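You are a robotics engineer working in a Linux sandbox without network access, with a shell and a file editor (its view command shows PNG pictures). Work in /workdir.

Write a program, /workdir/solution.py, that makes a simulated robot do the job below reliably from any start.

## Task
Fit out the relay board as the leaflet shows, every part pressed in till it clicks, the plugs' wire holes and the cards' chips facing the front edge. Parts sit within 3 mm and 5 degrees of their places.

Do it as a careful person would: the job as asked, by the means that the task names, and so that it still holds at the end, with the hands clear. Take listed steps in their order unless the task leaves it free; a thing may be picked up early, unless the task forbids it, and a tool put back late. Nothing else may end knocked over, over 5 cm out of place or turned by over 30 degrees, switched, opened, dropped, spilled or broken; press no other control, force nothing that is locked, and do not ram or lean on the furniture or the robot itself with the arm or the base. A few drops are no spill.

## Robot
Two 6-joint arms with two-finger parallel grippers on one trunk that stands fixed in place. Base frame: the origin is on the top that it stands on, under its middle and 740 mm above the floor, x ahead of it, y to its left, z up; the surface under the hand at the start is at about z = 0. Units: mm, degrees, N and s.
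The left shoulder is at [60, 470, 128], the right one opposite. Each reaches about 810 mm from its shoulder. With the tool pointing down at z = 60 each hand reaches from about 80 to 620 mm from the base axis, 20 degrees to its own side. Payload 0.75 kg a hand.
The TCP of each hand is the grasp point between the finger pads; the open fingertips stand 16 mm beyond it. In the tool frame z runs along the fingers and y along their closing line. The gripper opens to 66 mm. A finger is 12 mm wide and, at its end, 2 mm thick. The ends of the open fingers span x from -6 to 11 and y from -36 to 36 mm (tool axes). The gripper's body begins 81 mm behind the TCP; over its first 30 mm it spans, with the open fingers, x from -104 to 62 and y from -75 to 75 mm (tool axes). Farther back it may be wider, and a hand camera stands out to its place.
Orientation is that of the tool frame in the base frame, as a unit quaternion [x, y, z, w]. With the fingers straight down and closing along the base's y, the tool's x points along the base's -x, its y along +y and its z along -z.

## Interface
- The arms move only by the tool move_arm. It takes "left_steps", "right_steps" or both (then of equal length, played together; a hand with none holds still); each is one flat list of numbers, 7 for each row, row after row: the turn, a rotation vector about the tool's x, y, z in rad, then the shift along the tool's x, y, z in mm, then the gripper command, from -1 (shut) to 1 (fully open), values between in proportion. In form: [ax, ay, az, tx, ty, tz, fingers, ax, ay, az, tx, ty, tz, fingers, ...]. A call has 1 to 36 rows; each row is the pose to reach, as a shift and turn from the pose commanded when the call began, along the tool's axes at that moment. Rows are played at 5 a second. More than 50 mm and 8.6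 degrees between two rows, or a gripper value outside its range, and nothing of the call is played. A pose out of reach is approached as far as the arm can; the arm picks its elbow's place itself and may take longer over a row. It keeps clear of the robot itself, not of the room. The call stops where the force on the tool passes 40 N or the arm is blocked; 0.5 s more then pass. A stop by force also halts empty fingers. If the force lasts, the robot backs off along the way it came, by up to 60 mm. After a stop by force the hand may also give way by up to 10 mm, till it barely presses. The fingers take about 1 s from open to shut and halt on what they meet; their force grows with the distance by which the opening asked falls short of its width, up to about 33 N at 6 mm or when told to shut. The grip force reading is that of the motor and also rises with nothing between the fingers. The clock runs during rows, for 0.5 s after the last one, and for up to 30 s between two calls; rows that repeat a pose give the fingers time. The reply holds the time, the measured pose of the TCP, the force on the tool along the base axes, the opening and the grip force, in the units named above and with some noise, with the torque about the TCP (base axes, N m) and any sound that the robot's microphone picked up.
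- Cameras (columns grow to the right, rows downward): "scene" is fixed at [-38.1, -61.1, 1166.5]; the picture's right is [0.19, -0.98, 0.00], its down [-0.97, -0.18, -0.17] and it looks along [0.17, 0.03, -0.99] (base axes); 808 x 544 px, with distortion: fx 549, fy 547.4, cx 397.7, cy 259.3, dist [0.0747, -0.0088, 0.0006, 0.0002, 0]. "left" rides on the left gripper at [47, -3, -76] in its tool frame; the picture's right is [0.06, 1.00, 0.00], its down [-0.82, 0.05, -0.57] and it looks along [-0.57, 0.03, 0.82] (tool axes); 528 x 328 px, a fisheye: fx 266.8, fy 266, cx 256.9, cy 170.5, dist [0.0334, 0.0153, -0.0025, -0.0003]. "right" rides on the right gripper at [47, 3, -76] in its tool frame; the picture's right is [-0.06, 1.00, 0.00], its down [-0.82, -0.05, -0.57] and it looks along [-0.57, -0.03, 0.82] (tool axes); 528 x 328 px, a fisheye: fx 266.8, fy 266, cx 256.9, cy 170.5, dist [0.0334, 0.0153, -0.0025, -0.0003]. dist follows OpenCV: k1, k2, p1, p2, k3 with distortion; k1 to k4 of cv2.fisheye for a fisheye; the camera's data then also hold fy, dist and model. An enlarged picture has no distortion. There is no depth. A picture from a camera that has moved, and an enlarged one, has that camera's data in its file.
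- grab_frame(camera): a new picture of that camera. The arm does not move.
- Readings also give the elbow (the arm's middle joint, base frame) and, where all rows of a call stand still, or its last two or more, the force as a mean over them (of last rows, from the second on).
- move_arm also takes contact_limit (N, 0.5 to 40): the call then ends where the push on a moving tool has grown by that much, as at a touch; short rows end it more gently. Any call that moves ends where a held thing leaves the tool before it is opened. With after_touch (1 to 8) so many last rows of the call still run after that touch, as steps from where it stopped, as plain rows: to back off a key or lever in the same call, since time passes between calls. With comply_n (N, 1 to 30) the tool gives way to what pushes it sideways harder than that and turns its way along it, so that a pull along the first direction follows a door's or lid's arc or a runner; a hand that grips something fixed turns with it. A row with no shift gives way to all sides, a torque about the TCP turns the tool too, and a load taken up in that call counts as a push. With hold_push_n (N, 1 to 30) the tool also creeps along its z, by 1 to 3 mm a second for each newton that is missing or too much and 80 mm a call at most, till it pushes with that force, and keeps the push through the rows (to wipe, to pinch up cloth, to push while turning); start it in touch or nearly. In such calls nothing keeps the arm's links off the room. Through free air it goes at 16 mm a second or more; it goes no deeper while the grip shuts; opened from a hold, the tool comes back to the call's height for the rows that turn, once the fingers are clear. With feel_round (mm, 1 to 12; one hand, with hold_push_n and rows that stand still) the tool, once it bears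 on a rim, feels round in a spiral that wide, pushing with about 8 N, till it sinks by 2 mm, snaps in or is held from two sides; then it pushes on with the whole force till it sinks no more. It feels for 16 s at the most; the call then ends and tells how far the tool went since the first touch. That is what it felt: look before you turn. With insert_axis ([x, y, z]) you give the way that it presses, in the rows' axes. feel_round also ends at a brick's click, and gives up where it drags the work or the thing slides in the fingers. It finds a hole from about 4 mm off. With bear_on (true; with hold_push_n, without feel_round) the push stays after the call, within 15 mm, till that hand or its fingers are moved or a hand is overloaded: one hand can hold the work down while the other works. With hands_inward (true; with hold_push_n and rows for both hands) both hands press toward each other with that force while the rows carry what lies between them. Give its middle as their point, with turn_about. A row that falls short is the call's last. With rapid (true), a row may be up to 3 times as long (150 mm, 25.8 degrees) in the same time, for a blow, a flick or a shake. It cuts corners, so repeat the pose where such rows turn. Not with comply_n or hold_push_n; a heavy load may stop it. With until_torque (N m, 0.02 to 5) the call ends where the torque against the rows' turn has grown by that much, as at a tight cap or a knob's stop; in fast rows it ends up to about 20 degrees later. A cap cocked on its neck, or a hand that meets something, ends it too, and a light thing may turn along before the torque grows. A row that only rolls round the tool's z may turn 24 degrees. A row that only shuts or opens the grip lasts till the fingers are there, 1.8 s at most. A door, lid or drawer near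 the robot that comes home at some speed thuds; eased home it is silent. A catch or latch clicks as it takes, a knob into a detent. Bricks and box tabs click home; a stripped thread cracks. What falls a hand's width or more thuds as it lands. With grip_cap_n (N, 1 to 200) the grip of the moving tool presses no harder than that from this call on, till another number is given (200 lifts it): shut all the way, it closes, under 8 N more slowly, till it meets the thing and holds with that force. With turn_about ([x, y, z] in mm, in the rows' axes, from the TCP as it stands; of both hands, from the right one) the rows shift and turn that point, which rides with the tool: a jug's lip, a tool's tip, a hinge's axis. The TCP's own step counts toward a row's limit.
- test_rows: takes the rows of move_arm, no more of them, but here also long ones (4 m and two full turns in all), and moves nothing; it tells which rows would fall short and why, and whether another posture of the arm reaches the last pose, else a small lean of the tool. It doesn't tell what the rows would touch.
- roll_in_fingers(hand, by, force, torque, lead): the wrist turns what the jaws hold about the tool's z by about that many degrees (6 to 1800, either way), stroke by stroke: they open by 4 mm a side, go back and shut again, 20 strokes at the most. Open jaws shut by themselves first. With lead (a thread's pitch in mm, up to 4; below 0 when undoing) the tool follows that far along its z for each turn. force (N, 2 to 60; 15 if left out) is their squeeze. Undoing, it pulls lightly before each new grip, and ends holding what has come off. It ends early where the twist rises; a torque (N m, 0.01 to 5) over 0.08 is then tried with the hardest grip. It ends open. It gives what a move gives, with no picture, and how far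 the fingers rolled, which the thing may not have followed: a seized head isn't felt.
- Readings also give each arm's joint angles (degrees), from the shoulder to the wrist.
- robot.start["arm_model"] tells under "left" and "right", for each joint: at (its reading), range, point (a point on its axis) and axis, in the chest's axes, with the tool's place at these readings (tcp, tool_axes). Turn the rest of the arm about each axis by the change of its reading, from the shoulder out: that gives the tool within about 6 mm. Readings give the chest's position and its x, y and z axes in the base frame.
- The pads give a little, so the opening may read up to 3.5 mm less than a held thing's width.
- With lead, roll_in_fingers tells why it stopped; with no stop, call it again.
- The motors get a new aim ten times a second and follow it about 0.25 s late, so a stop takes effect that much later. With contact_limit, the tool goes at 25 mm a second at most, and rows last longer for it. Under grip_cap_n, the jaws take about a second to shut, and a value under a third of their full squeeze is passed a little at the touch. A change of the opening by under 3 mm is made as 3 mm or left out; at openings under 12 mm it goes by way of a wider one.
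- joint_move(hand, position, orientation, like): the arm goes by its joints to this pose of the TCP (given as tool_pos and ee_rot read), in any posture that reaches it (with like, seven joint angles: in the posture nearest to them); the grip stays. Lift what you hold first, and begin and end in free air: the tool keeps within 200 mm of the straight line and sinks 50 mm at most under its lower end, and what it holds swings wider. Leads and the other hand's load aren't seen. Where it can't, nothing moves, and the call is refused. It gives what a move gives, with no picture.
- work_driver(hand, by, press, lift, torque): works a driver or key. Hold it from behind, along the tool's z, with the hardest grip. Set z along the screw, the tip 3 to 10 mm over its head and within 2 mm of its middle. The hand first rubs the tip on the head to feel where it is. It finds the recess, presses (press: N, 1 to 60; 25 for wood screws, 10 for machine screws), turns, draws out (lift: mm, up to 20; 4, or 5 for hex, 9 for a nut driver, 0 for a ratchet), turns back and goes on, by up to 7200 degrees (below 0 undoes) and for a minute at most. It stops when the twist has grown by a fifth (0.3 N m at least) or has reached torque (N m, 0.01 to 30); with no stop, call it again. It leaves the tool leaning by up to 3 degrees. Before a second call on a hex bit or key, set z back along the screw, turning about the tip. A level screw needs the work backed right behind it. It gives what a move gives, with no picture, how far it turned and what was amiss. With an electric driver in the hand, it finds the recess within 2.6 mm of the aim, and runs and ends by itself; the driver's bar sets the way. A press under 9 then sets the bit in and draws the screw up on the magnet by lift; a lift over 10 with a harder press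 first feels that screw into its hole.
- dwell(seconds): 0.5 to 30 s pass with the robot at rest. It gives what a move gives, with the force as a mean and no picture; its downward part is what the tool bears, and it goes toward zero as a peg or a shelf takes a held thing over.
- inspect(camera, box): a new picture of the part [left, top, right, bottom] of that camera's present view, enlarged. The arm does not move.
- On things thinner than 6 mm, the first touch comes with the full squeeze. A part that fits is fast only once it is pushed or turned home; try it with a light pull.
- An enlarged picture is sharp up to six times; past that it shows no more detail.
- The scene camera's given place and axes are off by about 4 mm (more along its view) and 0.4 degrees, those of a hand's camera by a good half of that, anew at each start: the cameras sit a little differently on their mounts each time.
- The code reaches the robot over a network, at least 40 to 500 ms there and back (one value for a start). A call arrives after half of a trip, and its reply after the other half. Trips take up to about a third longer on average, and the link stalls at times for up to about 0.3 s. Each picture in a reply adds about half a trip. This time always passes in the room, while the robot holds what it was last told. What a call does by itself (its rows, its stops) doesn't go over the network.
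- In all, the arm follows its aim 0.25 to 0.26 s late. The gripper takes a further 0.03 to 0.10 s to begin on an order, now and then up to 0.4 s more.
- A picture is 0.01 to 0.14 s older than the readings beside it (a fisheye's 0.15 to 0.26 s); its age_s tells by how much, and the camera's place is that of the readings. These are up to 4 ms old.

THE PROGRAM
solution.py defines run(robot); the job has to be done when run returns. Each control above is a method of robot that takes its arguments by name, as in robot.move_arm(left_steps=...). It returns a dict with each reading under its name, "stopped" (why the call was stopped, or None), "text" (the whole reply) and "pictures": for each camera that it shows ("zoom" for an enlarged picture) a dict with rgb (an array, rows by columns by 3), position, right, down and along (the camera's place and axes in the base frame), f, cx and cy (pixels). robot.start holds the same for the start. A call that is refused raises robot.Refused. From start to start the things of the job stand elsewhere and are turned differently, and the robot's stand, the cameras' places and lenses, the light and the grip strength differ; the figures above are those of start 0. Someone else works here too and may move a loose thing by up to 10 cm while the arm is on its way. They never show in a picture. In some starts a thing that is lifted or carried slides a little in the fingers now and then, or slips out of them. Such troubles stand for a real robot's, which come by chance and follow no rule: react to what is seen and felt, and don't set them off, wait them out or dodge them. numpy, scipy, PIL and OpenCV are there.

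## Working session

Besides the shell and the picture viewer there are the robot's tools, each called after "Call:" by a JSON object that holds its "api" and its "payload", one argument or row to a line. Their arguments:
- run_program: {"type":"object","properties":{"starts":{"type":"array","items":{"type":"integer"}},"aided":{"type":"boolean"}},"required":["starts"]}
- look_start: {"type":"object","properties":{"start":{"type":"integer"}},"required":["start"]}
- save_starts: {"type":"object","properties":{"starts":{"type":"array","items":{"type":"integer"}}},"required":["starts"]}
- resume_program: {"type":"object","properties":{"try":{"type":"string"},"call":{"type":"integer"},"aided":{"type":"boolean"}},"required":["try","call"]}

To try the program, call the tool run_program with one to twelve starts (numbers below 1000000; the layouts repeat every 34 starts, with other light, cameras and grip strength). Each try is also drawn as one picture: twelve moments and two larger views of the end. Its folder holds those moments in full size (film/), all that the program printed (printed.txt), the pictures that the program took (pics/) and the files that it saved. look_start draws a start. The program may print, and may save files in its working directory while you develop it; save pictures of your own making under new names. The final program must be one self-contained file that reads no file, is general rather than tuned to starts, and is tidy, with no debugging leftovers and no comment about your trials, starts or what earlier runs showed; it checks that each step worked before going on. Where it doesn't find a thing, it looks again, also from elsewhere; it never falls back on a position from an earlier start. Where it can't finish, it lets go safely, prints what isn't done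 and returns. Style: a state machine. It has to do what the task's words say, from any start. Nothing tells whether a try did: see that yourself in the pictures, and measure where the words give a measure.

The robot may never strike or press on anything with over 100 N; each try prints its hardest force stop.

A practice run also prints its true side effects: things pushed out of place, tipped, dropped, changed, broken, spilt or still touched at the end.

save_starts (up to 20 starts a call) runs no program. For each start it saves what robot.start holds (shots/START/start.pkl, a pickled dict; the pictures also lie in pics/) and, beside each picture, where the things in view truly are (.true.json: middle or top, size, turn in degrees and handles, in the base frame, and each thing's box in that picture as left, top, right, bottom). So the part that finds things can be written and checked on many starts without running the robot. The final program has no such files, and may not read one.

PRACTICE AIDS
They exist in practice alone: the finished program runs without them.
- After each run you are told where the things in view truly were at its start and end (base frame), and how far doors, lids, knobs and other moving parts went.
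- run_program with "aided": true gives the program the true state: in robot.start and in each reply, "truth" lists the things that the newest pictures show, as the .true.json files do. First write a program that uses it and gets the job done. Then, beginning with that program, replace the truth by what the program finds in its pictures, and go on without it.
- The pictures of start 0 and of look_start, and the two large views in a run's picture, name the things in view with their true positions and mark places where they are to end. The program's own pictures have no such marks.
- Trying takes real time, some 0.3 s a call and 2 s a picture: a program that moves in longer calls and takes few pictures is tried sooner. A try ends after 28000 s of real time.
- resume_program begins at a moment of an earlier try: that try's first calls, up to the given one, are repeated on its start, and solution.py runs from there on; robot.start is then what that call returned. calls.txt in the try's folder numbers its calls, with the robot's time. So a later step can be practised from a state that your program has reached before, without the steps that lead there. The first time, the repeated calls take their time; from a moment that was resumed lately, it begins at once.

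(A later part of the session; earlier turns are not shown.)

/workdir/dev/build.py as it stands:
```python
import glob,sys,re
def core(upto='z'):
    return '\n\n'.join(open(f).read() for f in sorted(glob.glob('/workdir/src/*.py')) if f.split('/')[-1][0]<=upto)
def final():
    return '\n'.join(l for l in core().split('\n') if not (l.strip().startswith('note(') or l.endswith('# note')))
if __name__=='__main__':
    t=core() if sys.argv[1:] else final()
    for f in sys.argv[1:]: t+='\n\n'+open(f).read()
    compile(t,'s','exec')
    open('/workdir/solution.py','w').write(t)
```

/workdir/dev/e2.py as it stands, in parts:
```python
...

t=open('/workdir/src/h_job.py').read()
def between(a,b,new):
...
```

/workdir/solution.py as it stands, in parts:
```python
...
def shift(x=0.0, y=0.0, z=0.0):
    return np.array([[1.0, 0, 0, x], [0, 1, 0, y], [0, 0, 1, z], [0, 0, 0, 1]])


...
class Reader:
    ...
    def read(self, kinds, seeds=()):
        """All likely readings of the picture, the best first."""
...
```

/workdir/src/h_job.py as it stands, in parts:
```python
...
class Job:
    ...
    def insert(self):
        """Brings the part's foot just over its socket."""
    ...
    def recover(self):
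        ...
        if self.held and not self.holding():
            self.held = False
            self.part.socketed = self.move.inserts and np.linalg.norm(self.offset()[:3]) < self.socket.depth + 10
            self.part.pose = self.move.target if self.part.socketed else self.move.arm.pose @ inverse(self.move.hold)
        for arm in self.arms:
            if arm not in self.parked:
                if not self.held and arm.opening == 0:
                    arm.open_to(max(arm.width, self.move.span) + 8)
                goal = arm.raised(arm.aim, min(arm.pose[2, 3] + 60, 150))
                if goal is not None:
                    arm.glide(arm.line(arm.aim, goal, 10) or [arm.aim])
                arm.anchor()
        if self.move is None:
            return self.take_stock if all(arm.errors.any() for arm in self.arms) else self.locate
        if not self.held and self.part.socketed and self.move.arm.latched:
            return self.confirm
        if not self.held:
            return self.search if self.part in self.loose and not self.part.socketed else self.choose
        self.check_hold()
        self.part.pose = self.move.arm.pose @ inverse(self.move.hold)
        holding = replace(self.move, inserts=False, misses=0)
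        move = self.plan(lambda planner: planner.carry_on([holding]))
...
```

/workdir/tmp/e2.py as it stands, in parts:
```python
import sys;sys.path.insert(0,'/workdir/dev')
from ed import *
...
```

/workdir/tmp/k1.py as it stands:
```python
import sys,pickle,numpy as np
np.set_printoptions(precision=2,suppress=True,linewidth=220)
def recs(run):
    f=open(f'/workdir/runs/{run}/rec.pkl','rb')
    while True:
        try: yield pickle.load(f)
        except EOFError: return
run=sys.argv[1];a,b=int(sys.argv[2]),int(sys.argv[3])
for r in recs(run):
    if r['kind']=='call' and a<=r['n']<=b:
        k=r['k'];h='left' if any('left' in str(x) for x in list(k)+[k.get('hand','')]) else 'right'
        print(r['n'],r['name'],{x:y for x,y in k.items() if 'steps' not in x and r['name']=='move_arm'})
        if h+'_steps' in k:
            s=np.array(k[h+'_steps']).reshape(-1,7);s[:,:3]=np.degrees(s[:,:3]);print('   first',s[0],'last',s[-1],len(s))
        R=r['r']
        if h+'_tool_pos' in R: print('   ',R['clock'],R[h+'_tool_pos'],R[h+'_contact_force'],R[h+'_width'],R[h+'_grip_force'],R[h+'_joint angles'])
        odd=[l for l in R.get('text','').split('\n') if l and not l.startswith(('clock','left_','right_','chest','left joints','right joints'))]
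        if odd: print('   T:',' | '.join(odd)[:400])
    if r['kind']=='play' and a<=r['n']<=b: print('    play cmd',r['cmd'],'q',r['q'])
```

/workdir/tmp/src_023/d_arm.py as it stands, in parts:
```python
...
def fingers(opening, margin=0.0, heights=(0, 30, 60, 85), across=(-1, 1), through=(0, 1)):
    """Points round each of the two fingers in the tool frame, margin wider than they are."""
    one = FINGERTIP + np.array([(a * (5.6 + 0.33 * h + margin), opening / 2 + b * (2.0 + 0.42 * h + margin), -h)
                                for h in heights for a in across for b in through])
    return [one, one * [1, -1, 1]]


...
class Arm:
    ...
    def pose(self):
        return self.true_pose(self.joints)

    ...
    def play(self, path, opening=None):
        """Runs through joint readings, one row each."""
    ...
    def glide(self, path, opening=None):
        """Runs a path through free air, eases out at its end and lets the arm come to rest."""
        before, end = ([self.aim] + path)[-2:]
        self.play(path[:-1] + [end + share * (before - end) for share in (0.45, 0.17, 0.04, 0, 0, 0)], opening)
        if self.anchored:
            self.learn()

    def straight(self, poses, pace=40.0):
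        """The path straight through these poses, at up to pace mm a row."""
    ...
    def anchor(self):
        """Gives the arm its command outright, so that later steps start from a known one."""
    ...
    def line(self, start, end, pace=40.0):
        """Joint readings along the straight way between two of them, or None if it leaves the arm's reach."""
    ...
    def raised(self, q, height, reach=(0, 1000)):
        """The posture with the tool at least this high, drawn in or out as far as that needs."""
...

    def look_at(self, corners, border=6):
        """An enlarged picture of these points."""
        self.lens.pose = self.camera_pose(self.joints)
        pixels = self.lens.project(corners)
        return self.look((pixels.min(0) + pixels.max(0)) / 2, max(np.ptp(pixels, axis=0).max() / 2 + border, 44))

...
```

```bash
cd /workdir; sed -n 1395,1421p runs/024_start162/log.txt | cut -c1-260; python tmp/k1.py 024_start162 3270 3281 | cut -c1-420; python tmp/k1.py 024_start162 3306 3312 | cut -c1-420; sed -n 330,366p src/h_job.py; tail -5 runs/024_start162/log.txt | cut -c1-300
```

```text
[3240 5103] read [ 50.54 -63.92  11.  ] 0.50 [('four-way plug', 660, np.float64(0.69), np.float64(0.96)), ('four-way plug', 660, np.float64(0.69), np.float64(0.96))]
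[3243 5109] read [ 51.14 -61.3   12.5 ] 1.00 [('four-way plug', 894, np.float64(0.99), np.float64(0.96)), ('four-way plug', 894, np.float64(0.99), np.float64(0.96))]
[3243 5109] found four-way plug [ 51.27 -60.96  12.5 ] [ 0.  0. -1.] 61.27958654695293
[3243 5109] STATE choose
[3246 5141] PLAN X4 next_move four-way plug right False 8.5 [ 51.27 -60.96  12.5 ] [  90.25 -207.15   15.29] tilt [39, 51] 17.7
[3246 5141] STATE approach
[3249 5147] pre [(np.True_, 707, np.float64(0.54), np.float64(0.98)), (np.True_, 706, np.float64(0.52), np.float64(0.98)), (np.False_, 706, np.float64(0.52), np.float64(0.98))] [0.05 0.64 0.  ]
[3249 5147] STATE grasp
[3252 5154] TEXT right hand out of reach, approached as far as the arm can: row 7 (row 7: the arm would meet the robot's body; short by 7.0 mm and 0.0 degrees)
[3252 5154] STOPPED <run_path>.FellShort: the arm fell short
[3252 5154] STATE recover
[3254 5157] STATE search
[3262 5172] read [ 50.86 -61.32  11.  ] 0.50 [('four-way plug', 653, np.float64(0.72), np.float64(0.95)), ('four-way plug', 653, np.float64(0.72), np.float64(0.95))]
[3267 5184] read [ 51.2  -61.22  12.5 ] 1.00 [('four-way plug', 880, np.float64(0.95), np.float64(0.96)), ('four-way plug', 880, np.float64(0.95), np.float64(0.96))]
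[3267 5184] found four-way plug [ 50.61 -61.63  12.5 ] [ 0.  0. -1.] 61.18952967049514
[3267 5184] STATE choose
[3270 5216] PLAN X4 next_move four-way plug right False 8.9 [ 50.61 -61.63  12.5 ] [ 110.98 -225.97   15.29] tilt [51, 39] 17.7
[3270 5216] STATE approach
[3275 5228] pre [(np.False_, 636, np.float64(0.63), np.float64(0.99)), (np.True_, 636, np.float64(0.63), np.float64(0.99)), (np.True_, 635, np.float64(0.58), np.float64(0.99))] [1.5  2.82 0.  ]
[3275 5228] STATE grasp
[3278 5234] TEXT right hand out of reach, approached as far as the arm can: row 6 (row 6: the arm would meet the robot's body; short by 8.0 mm and 0.0 degrees)
[3278 5234] STOPPED <run_path>.FellShort: the arm fell short
[3278 5234] STATE recover
[3279 5236] TEXT right hand out of reach, approached as far as the arm can: row 1 (row 1: the arm would meet the robot's body; short by 14.0 mm and 1.0 degrees)
[3279 5236] STOPPED <run_path>.FellShort: the arm fell short
[3279 5236] STATE recover
[3280 5236] TEXT right hand out of reach, approached as far as the arm can: row 1 (row 1: the arm would meet the robot's body; short by 14.0 mm and 1.0 degrees)
3270 test_rows {}
   first [ 0.4  -1.14  7.05  2.12  7.38  0.12 -0.1 ] last [-31.61 -38.67 207.31  15.31 199.9   24.48  -0.1 ] 36
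   T: every row is in reach
3271 test_rows {}
   first [  0.13  -0.72   0.6  -12.93   3.04 -34.07  -0.1 ] last [ 83.31 -16.63 103.12 -63.18  34.17  54.02  -0.1 ] 36
   T: every row is in reach
3272 move_arm {}
   first [  0.93   0.19  -0.03  -8.69   0.07 -23.19   1.  ] last [  83.61  -15.53  104.55 -130.3    46.99 -113.54    1.  ] 36
    5224.8 [26.6, -121.7, 253.5] [0.6, -1.6, 2.6] 66.1 0.0 [118.3, -21.1, 0.0, 121.3, -51.7, 59.9, 76.0]
3273 move_arm {}
   first [ 1.04 -1.38  0.53 17.24  1.83 13.45  1.  ] last [ -1.81  -0.89  -0.42 141.13  14.16 110.36   1.  ] 13
    5228.1 [19.1, -114.5, 76.5] [-0.8, -1.3, 3.6] 66.1 0.1 [118.7, -0.7, 0.0, 141.7, -86.7, 42.5, 126.8]
    play cmd [118.55  -0.79 141.72 -87.44  42.37 127.29] q [118.72  -0.7  141.65 -86.64  42.59 126.88]
3274 inspect {}
   T: 5.20 times; it has an f, cx and cy of its own
3275 inspect {}
   T: 5.20 times; it has an f, cx and cy of its own
3276 move_arm {}
   first [ 0.1  -0.13 -0.17 -0.1  -1.76  0.82 -0.1 ] last [ 0.1  -0.13 -0.17 -0.1  -1.76  0.82 -0.1 ] 2
    5230.0 [21.4, -114.2, 75.7] [-2.1, -0.2, 2.8] 30.1 0.0 [118.1, -0.7, 0.0, 142.1, -88.2, 42.0, 127.6]
    play cmd [118.27  -0.79 141.94 -87.95  42.34 127.49] q [118.14  -0.76 142.22 -88.38  42.05 127.85]
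3277 move_arm {}
   first [-0.41 -0.5   0.41 -4.36  3.63  7.54 -0.1 ] last [-0.66 -0.41  0.19 -4.8   4.04 30.58 -0.1 ] 9
    5232.5 [31.8, -91.8, 58.2] [2.2, -6.4, 2.9] 30.1 0.1 [113.7, 4.9, 0.0, 139.9, -95.8, 39.3, 132.7]
    play cmd [113.6    4.69 139.21 -96.08  39.36 132.88] q [113.64   4.84 139.92 -95.99  39.29 132.9 ]
3278 move_arm {}
   first [ 0.3  -0.09  0.11  0.17 -0.32  6.38 -0.1 ] last [ 0.04 -0.09 -0.01  1.96  0.46 47.71 -0.1 ] 9
    5234.5 [43.1, -69.1, 37.8] [0.6, -6.2, 2.8] 30.1 0.0 [109.8, 11.3, 0.0, 136.9, -103.7, 38.2, 138.6]
   T: right hand out of reach, approached as far as the arm can: row 6 (row 6: the arm would meet the robot's body; short by 8.0 mm and 0.0 degrees)
    play cmd [ 109.92   10.53  136.59 -103.75   38.4   138.77] q [ 109.85   11.28  136.93 -103.79   38.29  138.81]
3279 move_arm {}
   first [ -0.01  -0.71   0.59 -13.48   1.66  -7.98  -0.1 ] last [  0.7   -0.11   0.7  -52.89  -4.9  -37.23  -0.1 ] 11
    5235.6 [42.6, -68.2, 38.5] [0.9, -3.4, 0.2] 30.1 0.0 [109.8, 11.3, 0.0, 136.7, -103.4, 38.1, 138.1]
   T: right hand out of reach, approached as far as the arm can: row 1 (row 1: the arm would meet the robot's body; short by 14.0 mm and 1.0 degrees)
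    play cmd [ 109.95   10.51  136.34 -103.32   38.34  138.11] q [ 109.88   11.26  136.68 -103.37   38.22  138.15]
3280 move_arm {}
   first [ -0.05  -0.7    0.6  -12.4    1.7   -7.13  -0.1 ] last [  0.69  -0.11   0.71 -52.85  -5.06 -37.28  -0.1 ] 12
    5236.5 [42.6, -68.1, 38.5] [1.3, -3.0, 0.2] 30.1 0.1 [109.8, 11.3, 0.0, 136.6, -103.4, 38.1, 138.1]
   T: right hand out of reach, approached as far as the arm can: row 1 (row 1: the arm would meet the robot's body; short by 14.0 mm and 1.0 degrees)
    play cmd [ 109.95   10.52  136.32 -103.32   38.33  138.1 ] q [ 109.87   11.27  136.66 -103.37   38.22  138.13]
3281 move_arm {}
   first [ -0.05  -0.7    0.6  -12.4    1.7   -7.13  -0.1 ] last [  0.69  -0.11   0.71 -52.85  -5.06 -37.28  -0.1 ] 12
    5237.4 [42.6, -68.0, 38.6] [0.6, -2.8, -0.4] 30.1 0.0 [109.8, 11.3, 0.0, 136.6, -103.4, 38.1, 138.1]
   T: right hand out of reach, approached as far as the arm can: row 1 (row 1: the arm would meet the robot's body; short by 14.0 mm and 1.0 degrees)
    play cmd [ 109.86   10.45  136.36 -103.51   38.17  138.25] q [ 109.79   11.21  136.7  -103.56   38.05  138.29]
3306 move_arm {}
   first [ -0.01  -0.72   0.59 -13.53   1.66  -8.05  -0.1 ] last [  0.69  -0.11   0.71 -52.85  -4.8  -37.35  -0.1 ] 11
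    5260.3 [42.1, -66.8, 38.7] [-0.6, -1.1, 0.4] 30.1 0.1 [109.8, 11.3, 0.0, 136.4, -103.3, 38.0, 138.1]
   T: right hand out of reach, approached as far as the arm can: row 1 (row 1: the arm would meet the robot's body; short by 16.0 mm and 1.0 degrees)
    play cmd [ 109.9    10.61  136.04 -103.16   38.18  138.04] q [ 109.83   11.36  136.38 -103.2    38.07  138.07]
3307 test_rows {}
   first [ 1.13  0.5  -0.64 -5.91 -3.7  -7.01 -0.1 ] last [  30.39   52.63   57.28   15.19 -381.54 -331.21   -0.1 ] 17
   T: every row is in reach
3308 move_arm {}
   first [  0.34  -0.91   0.6  -18.31   0.96 -11.65   1.  ] last [  30.49   51.98   57.13   11.34 -382.7  -332.45    1.  ] 29
    5261.9 [45.4, -67.4, 39.3] [1.6, -5.1, 3.1] 65.1 0.1 [109.5, 11.3, 0.0, 136.6, -103.6, 38.3, 139.1]
   T: right hand out of reach, approached as far as the arm can: row 1 (row 1: the arm would meet the robot's body; short by 22.0 mm and 1.0 degrees)
    play cmd [ 109.59   10.54  136.31 -103.65   38.58  139.26] q [ 109.52   11.29  136.65 -103.69   38.46  139.29]
3309 test_rows {}
   first [ 1.13  0.49 -0.65 -5.94 -3.63 -6.91  1.  ] last [  30.63   52.81   56.22    8.23 -380.65 -329.3     1.  ] 17
   T: every row is in reach
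3310 move_arm {}
   first [  0.33  -0.9    0.59 -18.27   1.16 -11.46   1.  ] last [  30.73   52.16   56.07    4.36 -381.76 -330.51    1.  ] 29
    5268.7 [253.6, -478.0, 232.6] [-4.3, 0.8, -4.4] 66.1 0.0 [1.0, -30.2, 0.0, 117.3, -3.3, 94.9, -0.8]
    play cmd [ -1.58 -30.75 117.47  -2.6   94.58  -2.29] q [  1.05 -30.19 117.38  -3.33  94.76  -0.77]
            return self.take_stock
        parts = [part for part in parts if gap(part.pose, seat) < 5] or parts
        neighbours = sorted((part for part in self.loose if part not in parts and gap(part.pose, parts[0].pose) < 110),
                            key=lambda part: gap(part.pose, parts[0].pose))
        chores = [(part, Planner.carry_on) for part in self.loose if part not in parts and self.hemmed_in(part)]
        chores += [(part, Planner.next_move) for part in parts] + [(part, Planner.carry_on) for part in neighbours]
        for self.part, chore in chores:
            self.move = self.plan(chore)
            if self.move is not None:
                note('PLAN', self.socket.name, chore.__name__, self.part.kind.name, self.move.arm.name, self.move.inserts, f'{self.move.cost:.1f}', self.part.middle, self.move.target[:3, 3], 'tilt', [round(math.degrees(math.acos(min(1, -(p @ self.move.hold)[2, 2])))) for p in (self.part.pose, self.move.target)], self.move.span)
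                return self.approach
            self.part.roomy = True
        self.tries[self.socket.name] += 4
        for arm in self.arms:
            arm.barred.clear()
        if not parts[0].socketed:
            self.loose.remove(parts[0])
            self.examine(parts[0].middle)
        return self.choose

    def planner(self, part, room):
        """The planner for a part; it goes to the socket in hand, or else to the next one of its kind."""
        socket = next(socket for socket in (self.socket, *SOCKETS)
                      if socket.takes == part.kind.name and socket.name not in self.mounted)
        return Planner(self.arms, room, part, self.board @ socket.seat(), self.rng)

    def hemmed_in(self, part):
        """Whether the parts that go on the board before this one would leave the hand no way to it."""
        if not part.roomy:
            room = Room(self.furniture.heights)
            for socket in itertools.takewhile(lambda socket: socket.takes != part.kind.name, SOCKETS):
                room.add(carry(self.board @ socket.seat(), KINDS[socket.takes].corners))
            pickups = self.planner(part, room).pickups(part, SMALL_TILTS + LARGE_TILTS)
            part.roomy = next((move for move in pickups if move.cost < 12), None) is not None
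        return not part.roomy

    def bar(self, arm, pose):
[3306 5260] STATE finish
[3308 5262] TEXT right hand out of reach, approached as far as the arm can: row 1 (row 1: the arm would meet the robot's body; short by 22.0 mm and 1.0 degrees)
[3308 5262] STOPPED <run_path>.FellShort: the arm fell short
[3308 5262] STATE recover
[3308 5262] STATE finish
```

```bash
cd /workdir; cp -r src tmp/src_024; cat dev/ed.py; python - <<'E'
import sys; sys.path.insert(0,'/workdir/dev')
p='/workdir/src/h_job.py'
t=open(p).read()
old='''                goal = arm.raised(arm.aim, min(arm.pose[2, 3] + 60, 150))
                if goal is not None:
                    arm.glide(arm.line(arm.aim, goal, 10) or [arm.aim])
                arm.anchor()
        if self.move is None:
'''
new='''                arm.lift_clear()
        if self.move is None:
'''
assert t.count(old)==1
open(p,'w').write(t.replace(old,new))
p='/workdir/src/d_arm.py'
t=open(p).read()
old='''    def look_at(self, corners, border=6):
'''
new='''    def lift_clear(self):
        """Raises the hand; where the robot's own body bars that, it first draws back along the fingers."""
        for back in (0, 20, 40):
            with contextlib.suppress(FellShort):
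                if back:
                    self.play(self.straight([self.pose @ shift(z=-back)], 6))
                goal = self.raised(self.aim, min(self.pose[2, 3] + 60, 150))
                if goal is not None:
                    self.glide(self.line(self.aim, goal, 10) or [self.aim])
                break
        self.anchor()

    def look_at(self, corners, border=6):
'''
assert t.count(old)==1
open(p,'w').write(t.replace(old,new))
E
cd dev; python build.py; cd ..; wc solution.py; awk 'length>125' solution.py | wc -l; awk '{print length}' solution.py | sort -n | tail -3; sed -n 1,420p solution.py
```

```text
def sub(p,*pairs):
    p='/workdir/src/'+p;t=open(p).read()
    for a,b in zip(pairs[::2],pairs[1::2]):
        assert t.count(a)==1,(p,t.count(a),a)
        t=t.replace(a,b)
    open(p,'w').write(t)

def cut(p,a,b,new=''):
    p='/workdir/src/'+p;t=open(p).read();assert t.count(a)==1,(a,t.count(a));i=t.index(a);j=t.index(b,i) if b else len(t)
    open(p,'w').write(t[:i]+new+t[j:])
  2094  12477 104029 solution.py
2
124
126
126
"""Fits out the relay board: heat sinks, converter, relays, cards, fuses and plugs.

Lengths are in mm and angles in degrees; a pose is a 4x4 matrix in the base frame.
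"""
import collections
import contextlib
import functools
import itertools
import math
import re
from dataclasses import dataclass, field, replace

import cv2
import numpy as np
from scipy.spatial.transform import Rotation

cv2.setNumThreads(1)


# ---------------------------------------------------------------- geometry

def shift(x=0.0, y=0.0, z=0.0):
    return np.array([[1.0, 0, 0, x], [0, 1, 0, y], [0, 0, 1, z], [0, 0, 0, 1]])


def turn_x(angle):
    c, s = math.cos(math.radians(angle)), math.sin(math.radians(angle))
    return np.array([[1, 0, 0, 0], [0, c, -s, 0], [0, s, c, 0], [0, 0, 0, 1]])


def turn_y(angle):
    c, s = math.cos(math.radians(angle)), math.sin(math.radians(angle))
    return np.array([[c, 0, s, 0], [0, 1, 0, 0], [-s, 0, c, 0], [0, 0, 0, 1]])


def turn_z(angle):
    c, s = math.cos(math.radians(angle)), math.sin(math.radians(angle))
    return np.array([[c, -s, 0, 0], [s, c, 0, 0], [0, 0, 1, 0], [0, 0, 0, 1]])


def pose_of(position, rotation):
    pose = np.eye(4)
    pose[:3, :3], pose[:3, 3] = rotation, position
    return pose


def nudge(step):
    """The pose for six numbers: a shift and a rotation vector."""
    return pose_of(step[:3], cv2.Rodrigues(np.radians(np.asarray(step[3:6], float)))[0])


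def step_of(pose):
    return np.r_[pose[:3, 3], Rotation.from_matrix(pose[:3, :3]).as_rotvec(degrees=True)]


def inverse(pose):
    back = pose[:3, :3].T
    return pose_of(-back @ pose[:3, 3], back)


def carry(pose, points):
    return np.asarray(points, float) @ pose[:3, :3].T + pose[:3, 3]


def heading(vector):
    return math.degrees(math.atan2(vector[1], vector[0]))


def gap(a, b):
    """The level distance between two poses."""
    return math.hypot(a[0, 3] - b[0, 3], a[1, 3] - b[1, 3])


def box(xs, ys, zs):
    """The corners of a box; a single number stands for that size about zero."""
    spans = [(-s / 2, s / 2) if np.isscalar(s) else s for s in (xs, ys, zs)]
    return np.array(list(itertools.product(*spans)), float)


def pillar(x, y, radius, height, sides=16):
    """The corners of an upright prism on the table."""
    return np.array([(x + radius * math.cos(a), y + radius * math.sin(a), z)
                     for a in (np.arange(sides) + 0.5) * 2 * math.pi / sides for z in (0, height)])


def robust_fit(residuals, spread, noise, start=None, rounds=4):
    """Least squares that discounts outliers; spread is how far from zero each unknown may lie."""
    spread = np.asarray(spread, float)
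    x = np.zeros(len(spread)) if start is None else np.array(start, float)
    for _ in range(rounds):
        r = residuals(x)
        slopes = np.stack([residuals(x + d) - r for d in np.eye(len(x)) * 0.01], 1) / 0.01
        weighted = slopes.T / (noise ** 2 + r ** 2)
        x -= np.linalg.solve(weighted @ slopes + np.diag(spread ** -2), weighted @ r + x / spread ** 2)
    return x


DOWN = turn_y(180)


# ---------------------------------------------------------------- pictures

def tint(rgb):
    """Colour features in which shading counts for little: three of hue, one of brightness."""
    logs = np.log(np.asarray(rgb, np.float32) + 12)
    level = logs.mean(-1, keepdims=True)
    return np.concatenate([logs - level, 0.35 * level], -1)


def given_pose(picture):
    u, _, v = np.linalg.svd(np.array([picture["right"], picture["down"], picture["along"]], float).T)
    return pose_of(picture["position"], u @ v)


@dataclass
class Solid:
    """A convex body of one colour."""
    corners: np.ndarray
    colour: tuple


@dataclass
class Edges:
    """Points of a model, the pixels where they were found and the directions that count."""
    points: np.ndarray
    pixels: np.ndarray
    normals: np.ndarray
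    sought: int

    def misses(self, view, pose):
        return ((view.project(carry(pose, self.points)) - self.pixels) * self.normals).sum(1)


class View:
    """A picture and the pose of its camera."""

    def __init__(self, picture, pose, blinds=()):
        self.rgb = np.ascontiguousarray(picture["rgb"], np.uint8)
        self.pose = pose
        self.focal = np.array([picture["f"], picture.get("fy", picture["f"])], float)
        self.centre = np.array([picture["cx"], picture["cy"]], float)
        self.bend = picture.get("dist")
        self.fisheye = picture.get("model") == "fisheye"
        self.blind = np.zeros(self.rgb.shape[:2], np.uint8)
        for corners in blinds:
            self.paint(self.blind, corners, 1)

    def project(self, points):
        local = (points - self.pose[:3, 3]) @ self.pose[:3, :3]
        flat = local[..., :2] / np.maximum(local[..., 2:], 1.0)
        if self.bend is not None:
            radius = np.linalg.norm(flat, axis=-1, keepdims=True) + 1e-9
            r = np.arctan(radius) if self.fisheye else radius
            scale = 1 + self.bend[0] * r ** 2 + self.bend[1] * r ** 4
            if self.fisheye:
                scale += self.bend[2] * r ** 6 + self.bend[3] * r ** 8
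            flat = flat * r / radius * np.maximum(scale, 0.9)
        return flat * self.focal + self.centre

    def scale(self, point):
        """How many pixels a millimetre takes at this point."""
        return self.focal[0] / carry(inverse(self.pose), point)[2]

    def on_level(self, pixels, z):
        """Where the rays of an undistorted picture meet the height z."""
        flat = (np.asarray(pixels, float) - self.centre) / self.focal
        rays = np.concatenate([flat, np.ones_like(flat[..., :1])], -1) @ self.pose[:3, :3].T
        return self.pose[:3, 3] + rays * (z - self.pose[2, 3]) / np.minimum(rays[..., 2:], -0.05)

    def paint(self, canvas, corners, value):
        outline = cv2.convexHull(np.clip(self.project(corners) * 8, -3e4, 3e4).astype(np.int32))
        cv2.fillConvexPoly(canvas, outline, value, shift=3)

    def shows(self, points, border=4):
        """Which of the points lie in the picture and clear of the hand."""
        u, v = np.moveaxis(np.rint(self.project(points)).astype(int), -1, 0)
        height, width = self.blind.shape
        inside = (u >= border) & (u < width - border) & (v >= border) & (v < height - border)
        return inside & (self.blind[v.clip(0, height - 1), u.clip(0, width - 1)] == 0)

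    def resample(self, points):
        pixels = self.project(points).astype(np.float32)
        return cv2.remap(self.rgb, pixels, None, cv2.INTER_LINEAR, borderMode=cv2.BORDER_REPLICATE)

    def owners(self, solids, pose):
        """For each pixel the index of the solid in front, or -1."""
        canvas = np.full(self.blind.shape, -1, np.int16)
        eye = carry(inverse(pose), self.pose[:3, 3])
        away = [np.linalg.norm(eye - eye.clip(s.corners.min(0), s.corners.max(0))) for s in solids]
        for index in np.argsort(away)[::-1]:
            self.paint(canvas, carry(pose, solids[index].corners), int(index))
        return canvas

    def outline(self, solids, pose, spacing):
        """Points along the visible outlines of solids, with outward normals and colours."""
        points, normals, indices = [], [], []
        for index, solid in enumerate(solids):
            pixels = self.project(carry(pose, solid.corners))
            ring = cv2.convexHull(pixels.astype(np.float32), returnPoints=False).ravel()
            for a, b in zip(ring, np.roll(ring, -1)):
                along = pixels[b] - pixels[a]
                count = min(int(np.linalg.norm(along) / spacing), 60)
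                if count:
                    share = (np.arange(count)[:, None] + 1) / (count + 1)
                    points += list(solid.corners[a] + share * (solid.corners[b] - solid.corners[a]))
                    normals += [np.array([along[1], -along[0]]) / np.linalg.norm(along)] * count
                    indices += [index] * count
        points, normals, indices = np.reshape(points, (-1, 3)), np.reshape(normals, (-1, 2)), np.array(indices, int)
        seen = self.shows(carry(pose, points), 6)
        points, normals, indices = points[seen], normals[seen], indices[seen]
        pixels, owners = self.project(carry(pose, points)), self.owners(solids, pose)
        inner, outer = (owners[tuple(np.rint(pixels + k * normals).astype(int).T[::-1])] for k in (-2, 3))
        colours = np.array([solid.colour for solid in solids] + [(-1, -1, -1)])
        clear = (inner == indices) & (colours[outer] != colours[indices]).any(1)
        return points[clear], normals[clear], colours[indices[clear]]

    def across(self, pixels, normals, offsets):
        """The colours along short lines through pixels."""
        lines = pixels[:, None] + offsets[:, None] * normals[:, None]
        sideways = (normals[:, ::-1] * [1, -1])[:, None]
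        return np.mean([cv2.remap(self.rgb, (lines + k * sideways).astype(np.float32), None, cv2.INTER_LINEAR,
                                  borderMode=cv2.BORDER_REPLICATE) for k in (-2, -1, 0, 1, 2)], 0)

    def seek(self, points, normals, pose, reach, colours=None):
        """Looks up to reach pixels across a model's lines for where its colour ends, or for any change."""
        if not len(points):
            return Edges(points, normals, normals, 0)
        pixels = self.project(carry(pose, points))
        offsets = np.arange(-reach - 3, reach + 4)
        profile = self.across(pixels, normals, offsets)
        if colours is None:
            level = np.log(profile.mean(2) + 12)
            rise = np.minimum(np.abs(level[:, 4:] - level[:, :-4])[:, 1:-1], 1.0) ** 0.5 / 5
        else:
            unlike = np.linalg.norm(tint(profile) - tint(colours)[:, None], axis=2)
            rise = (unlike[:, 4:] - unlike[:, :-4])[:, 1:-1] / (1 + (unlike[:, 1:-5] / 0.45) ** 2)
        best = (rise * (1 - 0.3 * (offsets[3:-3] / reach) ** 2)).argmax(1)
        rows = np.arange(len(best))
        near = best[:, None] + np.arange(6)
        change = (np.diff(profile, axis=1)[rows[:, None], near] ** 2).sum(2) + 1e-6
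        found = (change * (offsets[near] + 0.5)).sum(1) / change.sum(1)
        good = rise[rows, best] > 0.04
        return Edges(points[good], (pixels + found[:, None] * normals)[good], normals[good], len(points))

    def find_edges(self, solids, pose, reach, only=None):
        points, normals, colours = self.outline(solids, pose, 6)
        wanted = slice(None) if only is None else (colours[:, None] == np.array(only)).all(2).any(1)
        return self.seek(points[wanted], normals[wanted], pose, reach, colours[wanted])

    def along(self, creases, pose):
        """Points a millimetre apart on the creases in sight, their normals, and which crease each is on."""
        eye = carry(inverse(pose), self.pose[:3, 3])
        points, ahead, indices = [np.zeros((0, 3))], [np.zeros((0, 3))], []
        for index, (a, b, normal) in enumerate(creases):
            if (eye - a) @ normal > 0.2 * np.linalg.norm(eye - a):
                count = max(int(np.linalg.norm(b - a)) - 1, 1)
                points.append(a + (np.arange(count)[:, None] + 1) / (count + 1) * (b - a))
                ahead.append(points[-1] + (b - a) / 100)
                indices += [index] * count
        points, ahead = np.vstack(points), np.vstack(ahead)
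        course = self.project(carry(pose, ahead)) - self.project(carry(pose, points))
        normals = course[:, ::-1] * [1, -1] / np.linalg.norm(course, axis=1, keepdims=True)
        seen = self.shows(carry(pose, points), 6)
        return points[seen], normals[seen], np.array(indices, int)[seen]


def fit_edges(view, find, move, spread, reaches):
    """Moves a model till its edges lie on the picture's; gives the pose and the share of them that fit."""
    x = np.zeros(len(spread))
    for reach in reaches:
        edges = find(move(x), reach)
        x = robust_fit(lambda x: edges.misses(view, move(x)), spread, 0.2 * reach, x, 3)
    return move(x), (np.abs(edges.misses(view, move(x))) < 1.5).sum() / max(edges.sought, 1)


def level_grid(xs, ys, z, cell):
    """Points of a level plane, x along the rows and y along the columns."""
    x, y = np.meshgrid(np.arange(*xs, cell), np.arange(*ys, cell), indexing="ij")
    return np.dstack([x, y, np.full(x.shape, z)]).astype(np.float32)


# ---------------------------------------------------------------- the board
# Its frame lies in the middle of its top face, x toward the rear edge and y to the left.

BOARD_TOP = 24.0
HOLDER = (box(222, 336, (-BOARD_TOP, -17)), box(202, 326, (-BOARD_TOP, 4)),
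          box(211, (146, 164), (-BOARD_TOP, 4)), box(211, (-164, -146), (-BOARD_TOP, 4)))
BENCH_BOUNDS = (box((425, 600), 1800, (0, 900)), box(1000, (770, 1000), (0, 900)), box(1000, (-1000, -770), (0, 900)))
BIN = box((182, 440), (421, 600), (0, 98))
WORK_AREA = (360, 635)
COLUMNS = (115.0, 60.0, 5.0, -50.0)

ORANGE, BLUE, PINK, RED = (195, 95, 35), (45, 85, 190), (215, 115, 160), (190, 45, 40)
YELLOW, GREEN, MINT = (205, 175, 35), (45, 150, 70), (75, 165, 105)
BLACK, GREY, SILVER, CREAM = (20, 20, 20), (62, 62, 64), (140, 142, 140), (190, 188, 165)
LACQUER, TABLE = (42, 88, 52), (145, 143, 128)


@dataclass
class Socket:
    """A place on the board, what it takes, and the outer size of its housing."""
    name: str
    takes: str
    x: float
    y: float
    size: tuple
    colour: tuple
    floor: float = 1.5

    @property
    def depth(self):
        return self.size[2] - self.floor

    def seat(self):
        """The pose, on the board, of a part that is home."""
        return shift(self.x, self.y, self.floor)

    def housing(self):
        depth, width, height = self.size
        return Solid(box(depth, width, (0, height)) + [self.x, self.y, 0], self.colour)


SOCKETS = (
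    Socket("Q1", "heat sink", 76.0, 111.0, (4.5, 16.0, 24.0), BLACK, 0.5),
    Socket("Q2", "heat sink", 76.0, 51.0, (4.5, 16.0, 24.0), BLACK, 0.5),
    Socket("DC-DC", "converter", 76.0, -26.0, (30.9, 56.5, 8.5), BLACK),
    Socket("K2", "orange relay", 25.0, COLUMNS[1], (27.2, 33.7, 10.0), GREY),
    Socket("K3", "orange relay", 25.0, COLUMNS[2], (27.2, 33.7, 10.0), GREY),
    Socket("K1", "blue relay", 25.0, COLUMNS[0], (27.2, 33.7, 10.0), GREY),
    Socket("K4", "blue relay", 25.0, COLUMNS[3], (27.2, 33.7, 10.0), GREY),
    Socket("CONTROL", "control card", 56.0, -109.0, (17.7, 47.7, 10.0), CREAM),
    Socket("NETWORK", "network card", -19.0, -109.0, (17.7, 37.7, 10.0), CREAM),
    Socket("F1", "pink fuse", -25.0, COLUMNS[0], (18.7, 21.7, 11.0), BLACK),
    Socket("F2", "green fuse", -25.0, COLUMNS[1], (18.7, 21.7, 11.0), BLACK),
    Socket("F3", "red fuse", -25.0, COLUMNS[2], (18.7, 21.7, 11.0), BLACK),
    Socket("F4", "yellow fuse", -25.0, COLUMNS[3], (18.7, 21.7, 11.0), BLACK),
    Socket("X1", "three-way plug", -75.0, COLUMNS[0], (17.7, 28.6, 10.0), MINT),
    Socket("X2", "five-way plug", -75.0, COLUMNS[1], (17.7, 43.8, 10.0), MINT),
    Socket("X3", "two-way plug", -75.0, COLUMNS[2], (17.7, 20.95, 10.0), MINT),
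    Socket("X4", "four-way plug", -75.0, COLUMNS[3], (17.7, 36.2, 10.0), MINT),
)
MARKS = [Solid(box(5.25, 12.3, (0, 0)) + [x, y + 8.0, 0], colour)
         for x, colours in ((6.5, (BLUE, ORANGE, ORANGE, BLUE)), (-39.5, (PINK, GREEN, RED, YELLOW)))
         for y, colour in zip(COLUMNS, colours)]
LANDMARKS = [socket.housing() for socket in SOCKETS] + MARKS
BRIGHT = [solid.colour for solid in LANDMARKS if max(solid.colour) > 100]


def find_board(view):
    """A first guess of the board's pose from one picture, and how well it matches."""
    cell = 3.0
    grid = level_grid((0, 620), (-450, 450), BOARD_TOP + 4, cell)
    seen = tint(cv2.GaussianBlur(view.resample(grid), (0, 0), 0.8))
    seen[~view.shows(grid)] = tint(TABLE)
    plate = [Solid(box(200, 296, (0, 0)), LACQUER)]
    best = (None, -1.0)
    for yaw in range(-30, 31, 3):
        model = np.full((100, 124, 3), TABLE, np.uint8)
        for solid in plate + LANDMARKS:
            corners = carry(turn_z(yaw), solid.corners)[:, 1::-1] / cell + [62, 50]
            cv2.fillConvexPoly(model, cv2.convexHull((corners * 8).astype(np.int32)), solid.colour, shift=3)
        scores = cv2.matchTemplate(seen, tint(cv2.GaussianBlur(model, (0, 0), 1.0)), cv2.TM_CCOEFF_NORMED)
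        _, score, _, (column, row) = cv2.minMaxLoc(scores)
        if score > best[1]:
            best = (shift(*grid[row + 50, column + 62, :2], BOARD_TOP) @ turn_z(yaw), score)
    return best


def match_landmarks(view, board, reach):
    """Finds each socket and colour mark up to reach pixels from where it should be."""
    colours = np.array([solid.colour for solid in LANDMARKS] + [LACQUER], np.uint8)
    model = tint(cv2.GaussianBlur(colours[view.owners(LANDMARKS, board)], (0, 0), 1.5))
    seen = tint(cv2.copyMakeBorder(cv2.GaussianBlur(view.rgb, (0, 0), 1.5), *[reach] * 4, cv2.BORDER_REPLICATE))
    points, pixels = [], []
    for solid in LANDMARKS:
        corners = carry(board, solid.corners)
        if view.shows(corners, 9).all():
            outline = view.project(corners)
            (u0, v0), (u1, v1) = outline.min(0).astype(int) - 7, outline.max(0).astype(int) + 8
            window = seen[v0:v1 + 2 * reach, u0:u1 + 2 * reach]
            _, score, _, at = cv2.minMaxLoc(cv2.matchTemplate(window, model[v0:v1, u0:u1], cv2.TM_CCOEFF_NORMED))
            if score > 0.4:
                points += [solid.corners.mean(0)] * 2
                pixels += [view.project(corners.mean(0)) + at - reach] * 2
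    normals = np.tile(np.eye(2), (len(points) // 2, 1))
    return Edges(np.reshape(points, (-1, 3)), np.reshape(pixels, (-1, 2)), normals, len(points))


def measure_board(view, guess):
    """The edges of the landmarks in a picture of the bare board, or None where they do not fit."""
    board = guess
    for reach in (36, 14):
        found = match_landmarks(view, board, reach)
        if found.sought < 10:
            return None
        board = board @ nudge(robust_fit(lambda x: found.misses(view, board @ nudge(x)),
                                         (15, 15, 10, 3, 3, 3), reach / 8, rounds=6))
    board, _ = fit_edges(view, lambda pose, reach: view.find_edges(LANDMARKS, pose, reach),
                         lambda x: board @ nudge(x), (5, 5, 5, 3, 3, 3), (6, 3))
    edges = view.find_edges(LANDMARKS, board, 3, only=BRIGHT)
    board = board @ nudge(robust_fit(lambda x: edges.misses(view, board @ nudge(x)), (5, 5, 5, 3, 3, 3), 0.4))
    fitting = (np.abs(edges.misses(view, board)) < 0.8).sum()
    return edges if fitting > max(40, 0.6 * edges.sought) else None


# ---------------------------------------------------------------- the arms

UPPER_ARM, FOREARM, HAND_LENGTH = (59.55, 0.0, 300.0), 300.0, 199.8
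JOINT_RANGE = np.array([(-150, 150), (-100, 66), (14, 172), (-125, 125), (14, 121), (-170, 170)], float)
STIFFNESS = np.array([1.15, 5.0, 5.0, 1.2, 2.0, 0.3])  # N m for each degree that a joint is held off its command
FULL_OPENING = 66.0
FINGERTIP = np.array([3.0, 0.0, 16.1])
HAND_BODY = (box((-104, -35), 50, (-135, -81)), box((25, 60), 20, (-95, -68)),
             box(50, 150, (-110, -76)), box(84, 90, (-235, -105)))
ROBOT_BODY = [pillar(-10, 0, 28, 900), pillar(0, 0, 50, 55), pillar(0, 0, 34, 105)] + [
    corners for y in (470, -470) for corners in (pillar(60, y, 109, 13, 8), pillar(60, y, 74, 105), pillar(60, y, 55, 200),
                                                 box((-145, -20), (y - 53, y + 53), (0, 115)))]
BASE_PLATES = [pillar(60, y, 114, 13, 8) for y in (470, -470)]
BASE_GUARDS = [pillar(60, y, 104, 66) for y in (470, -470)]
ERROR_SPREAD = (1, 1, 1, 3, 3, 3) + (2, 2, 3, 0.3, 0.3, 0.3) + (1, 1, 3, 0.2, 0.2, 0.2)
```

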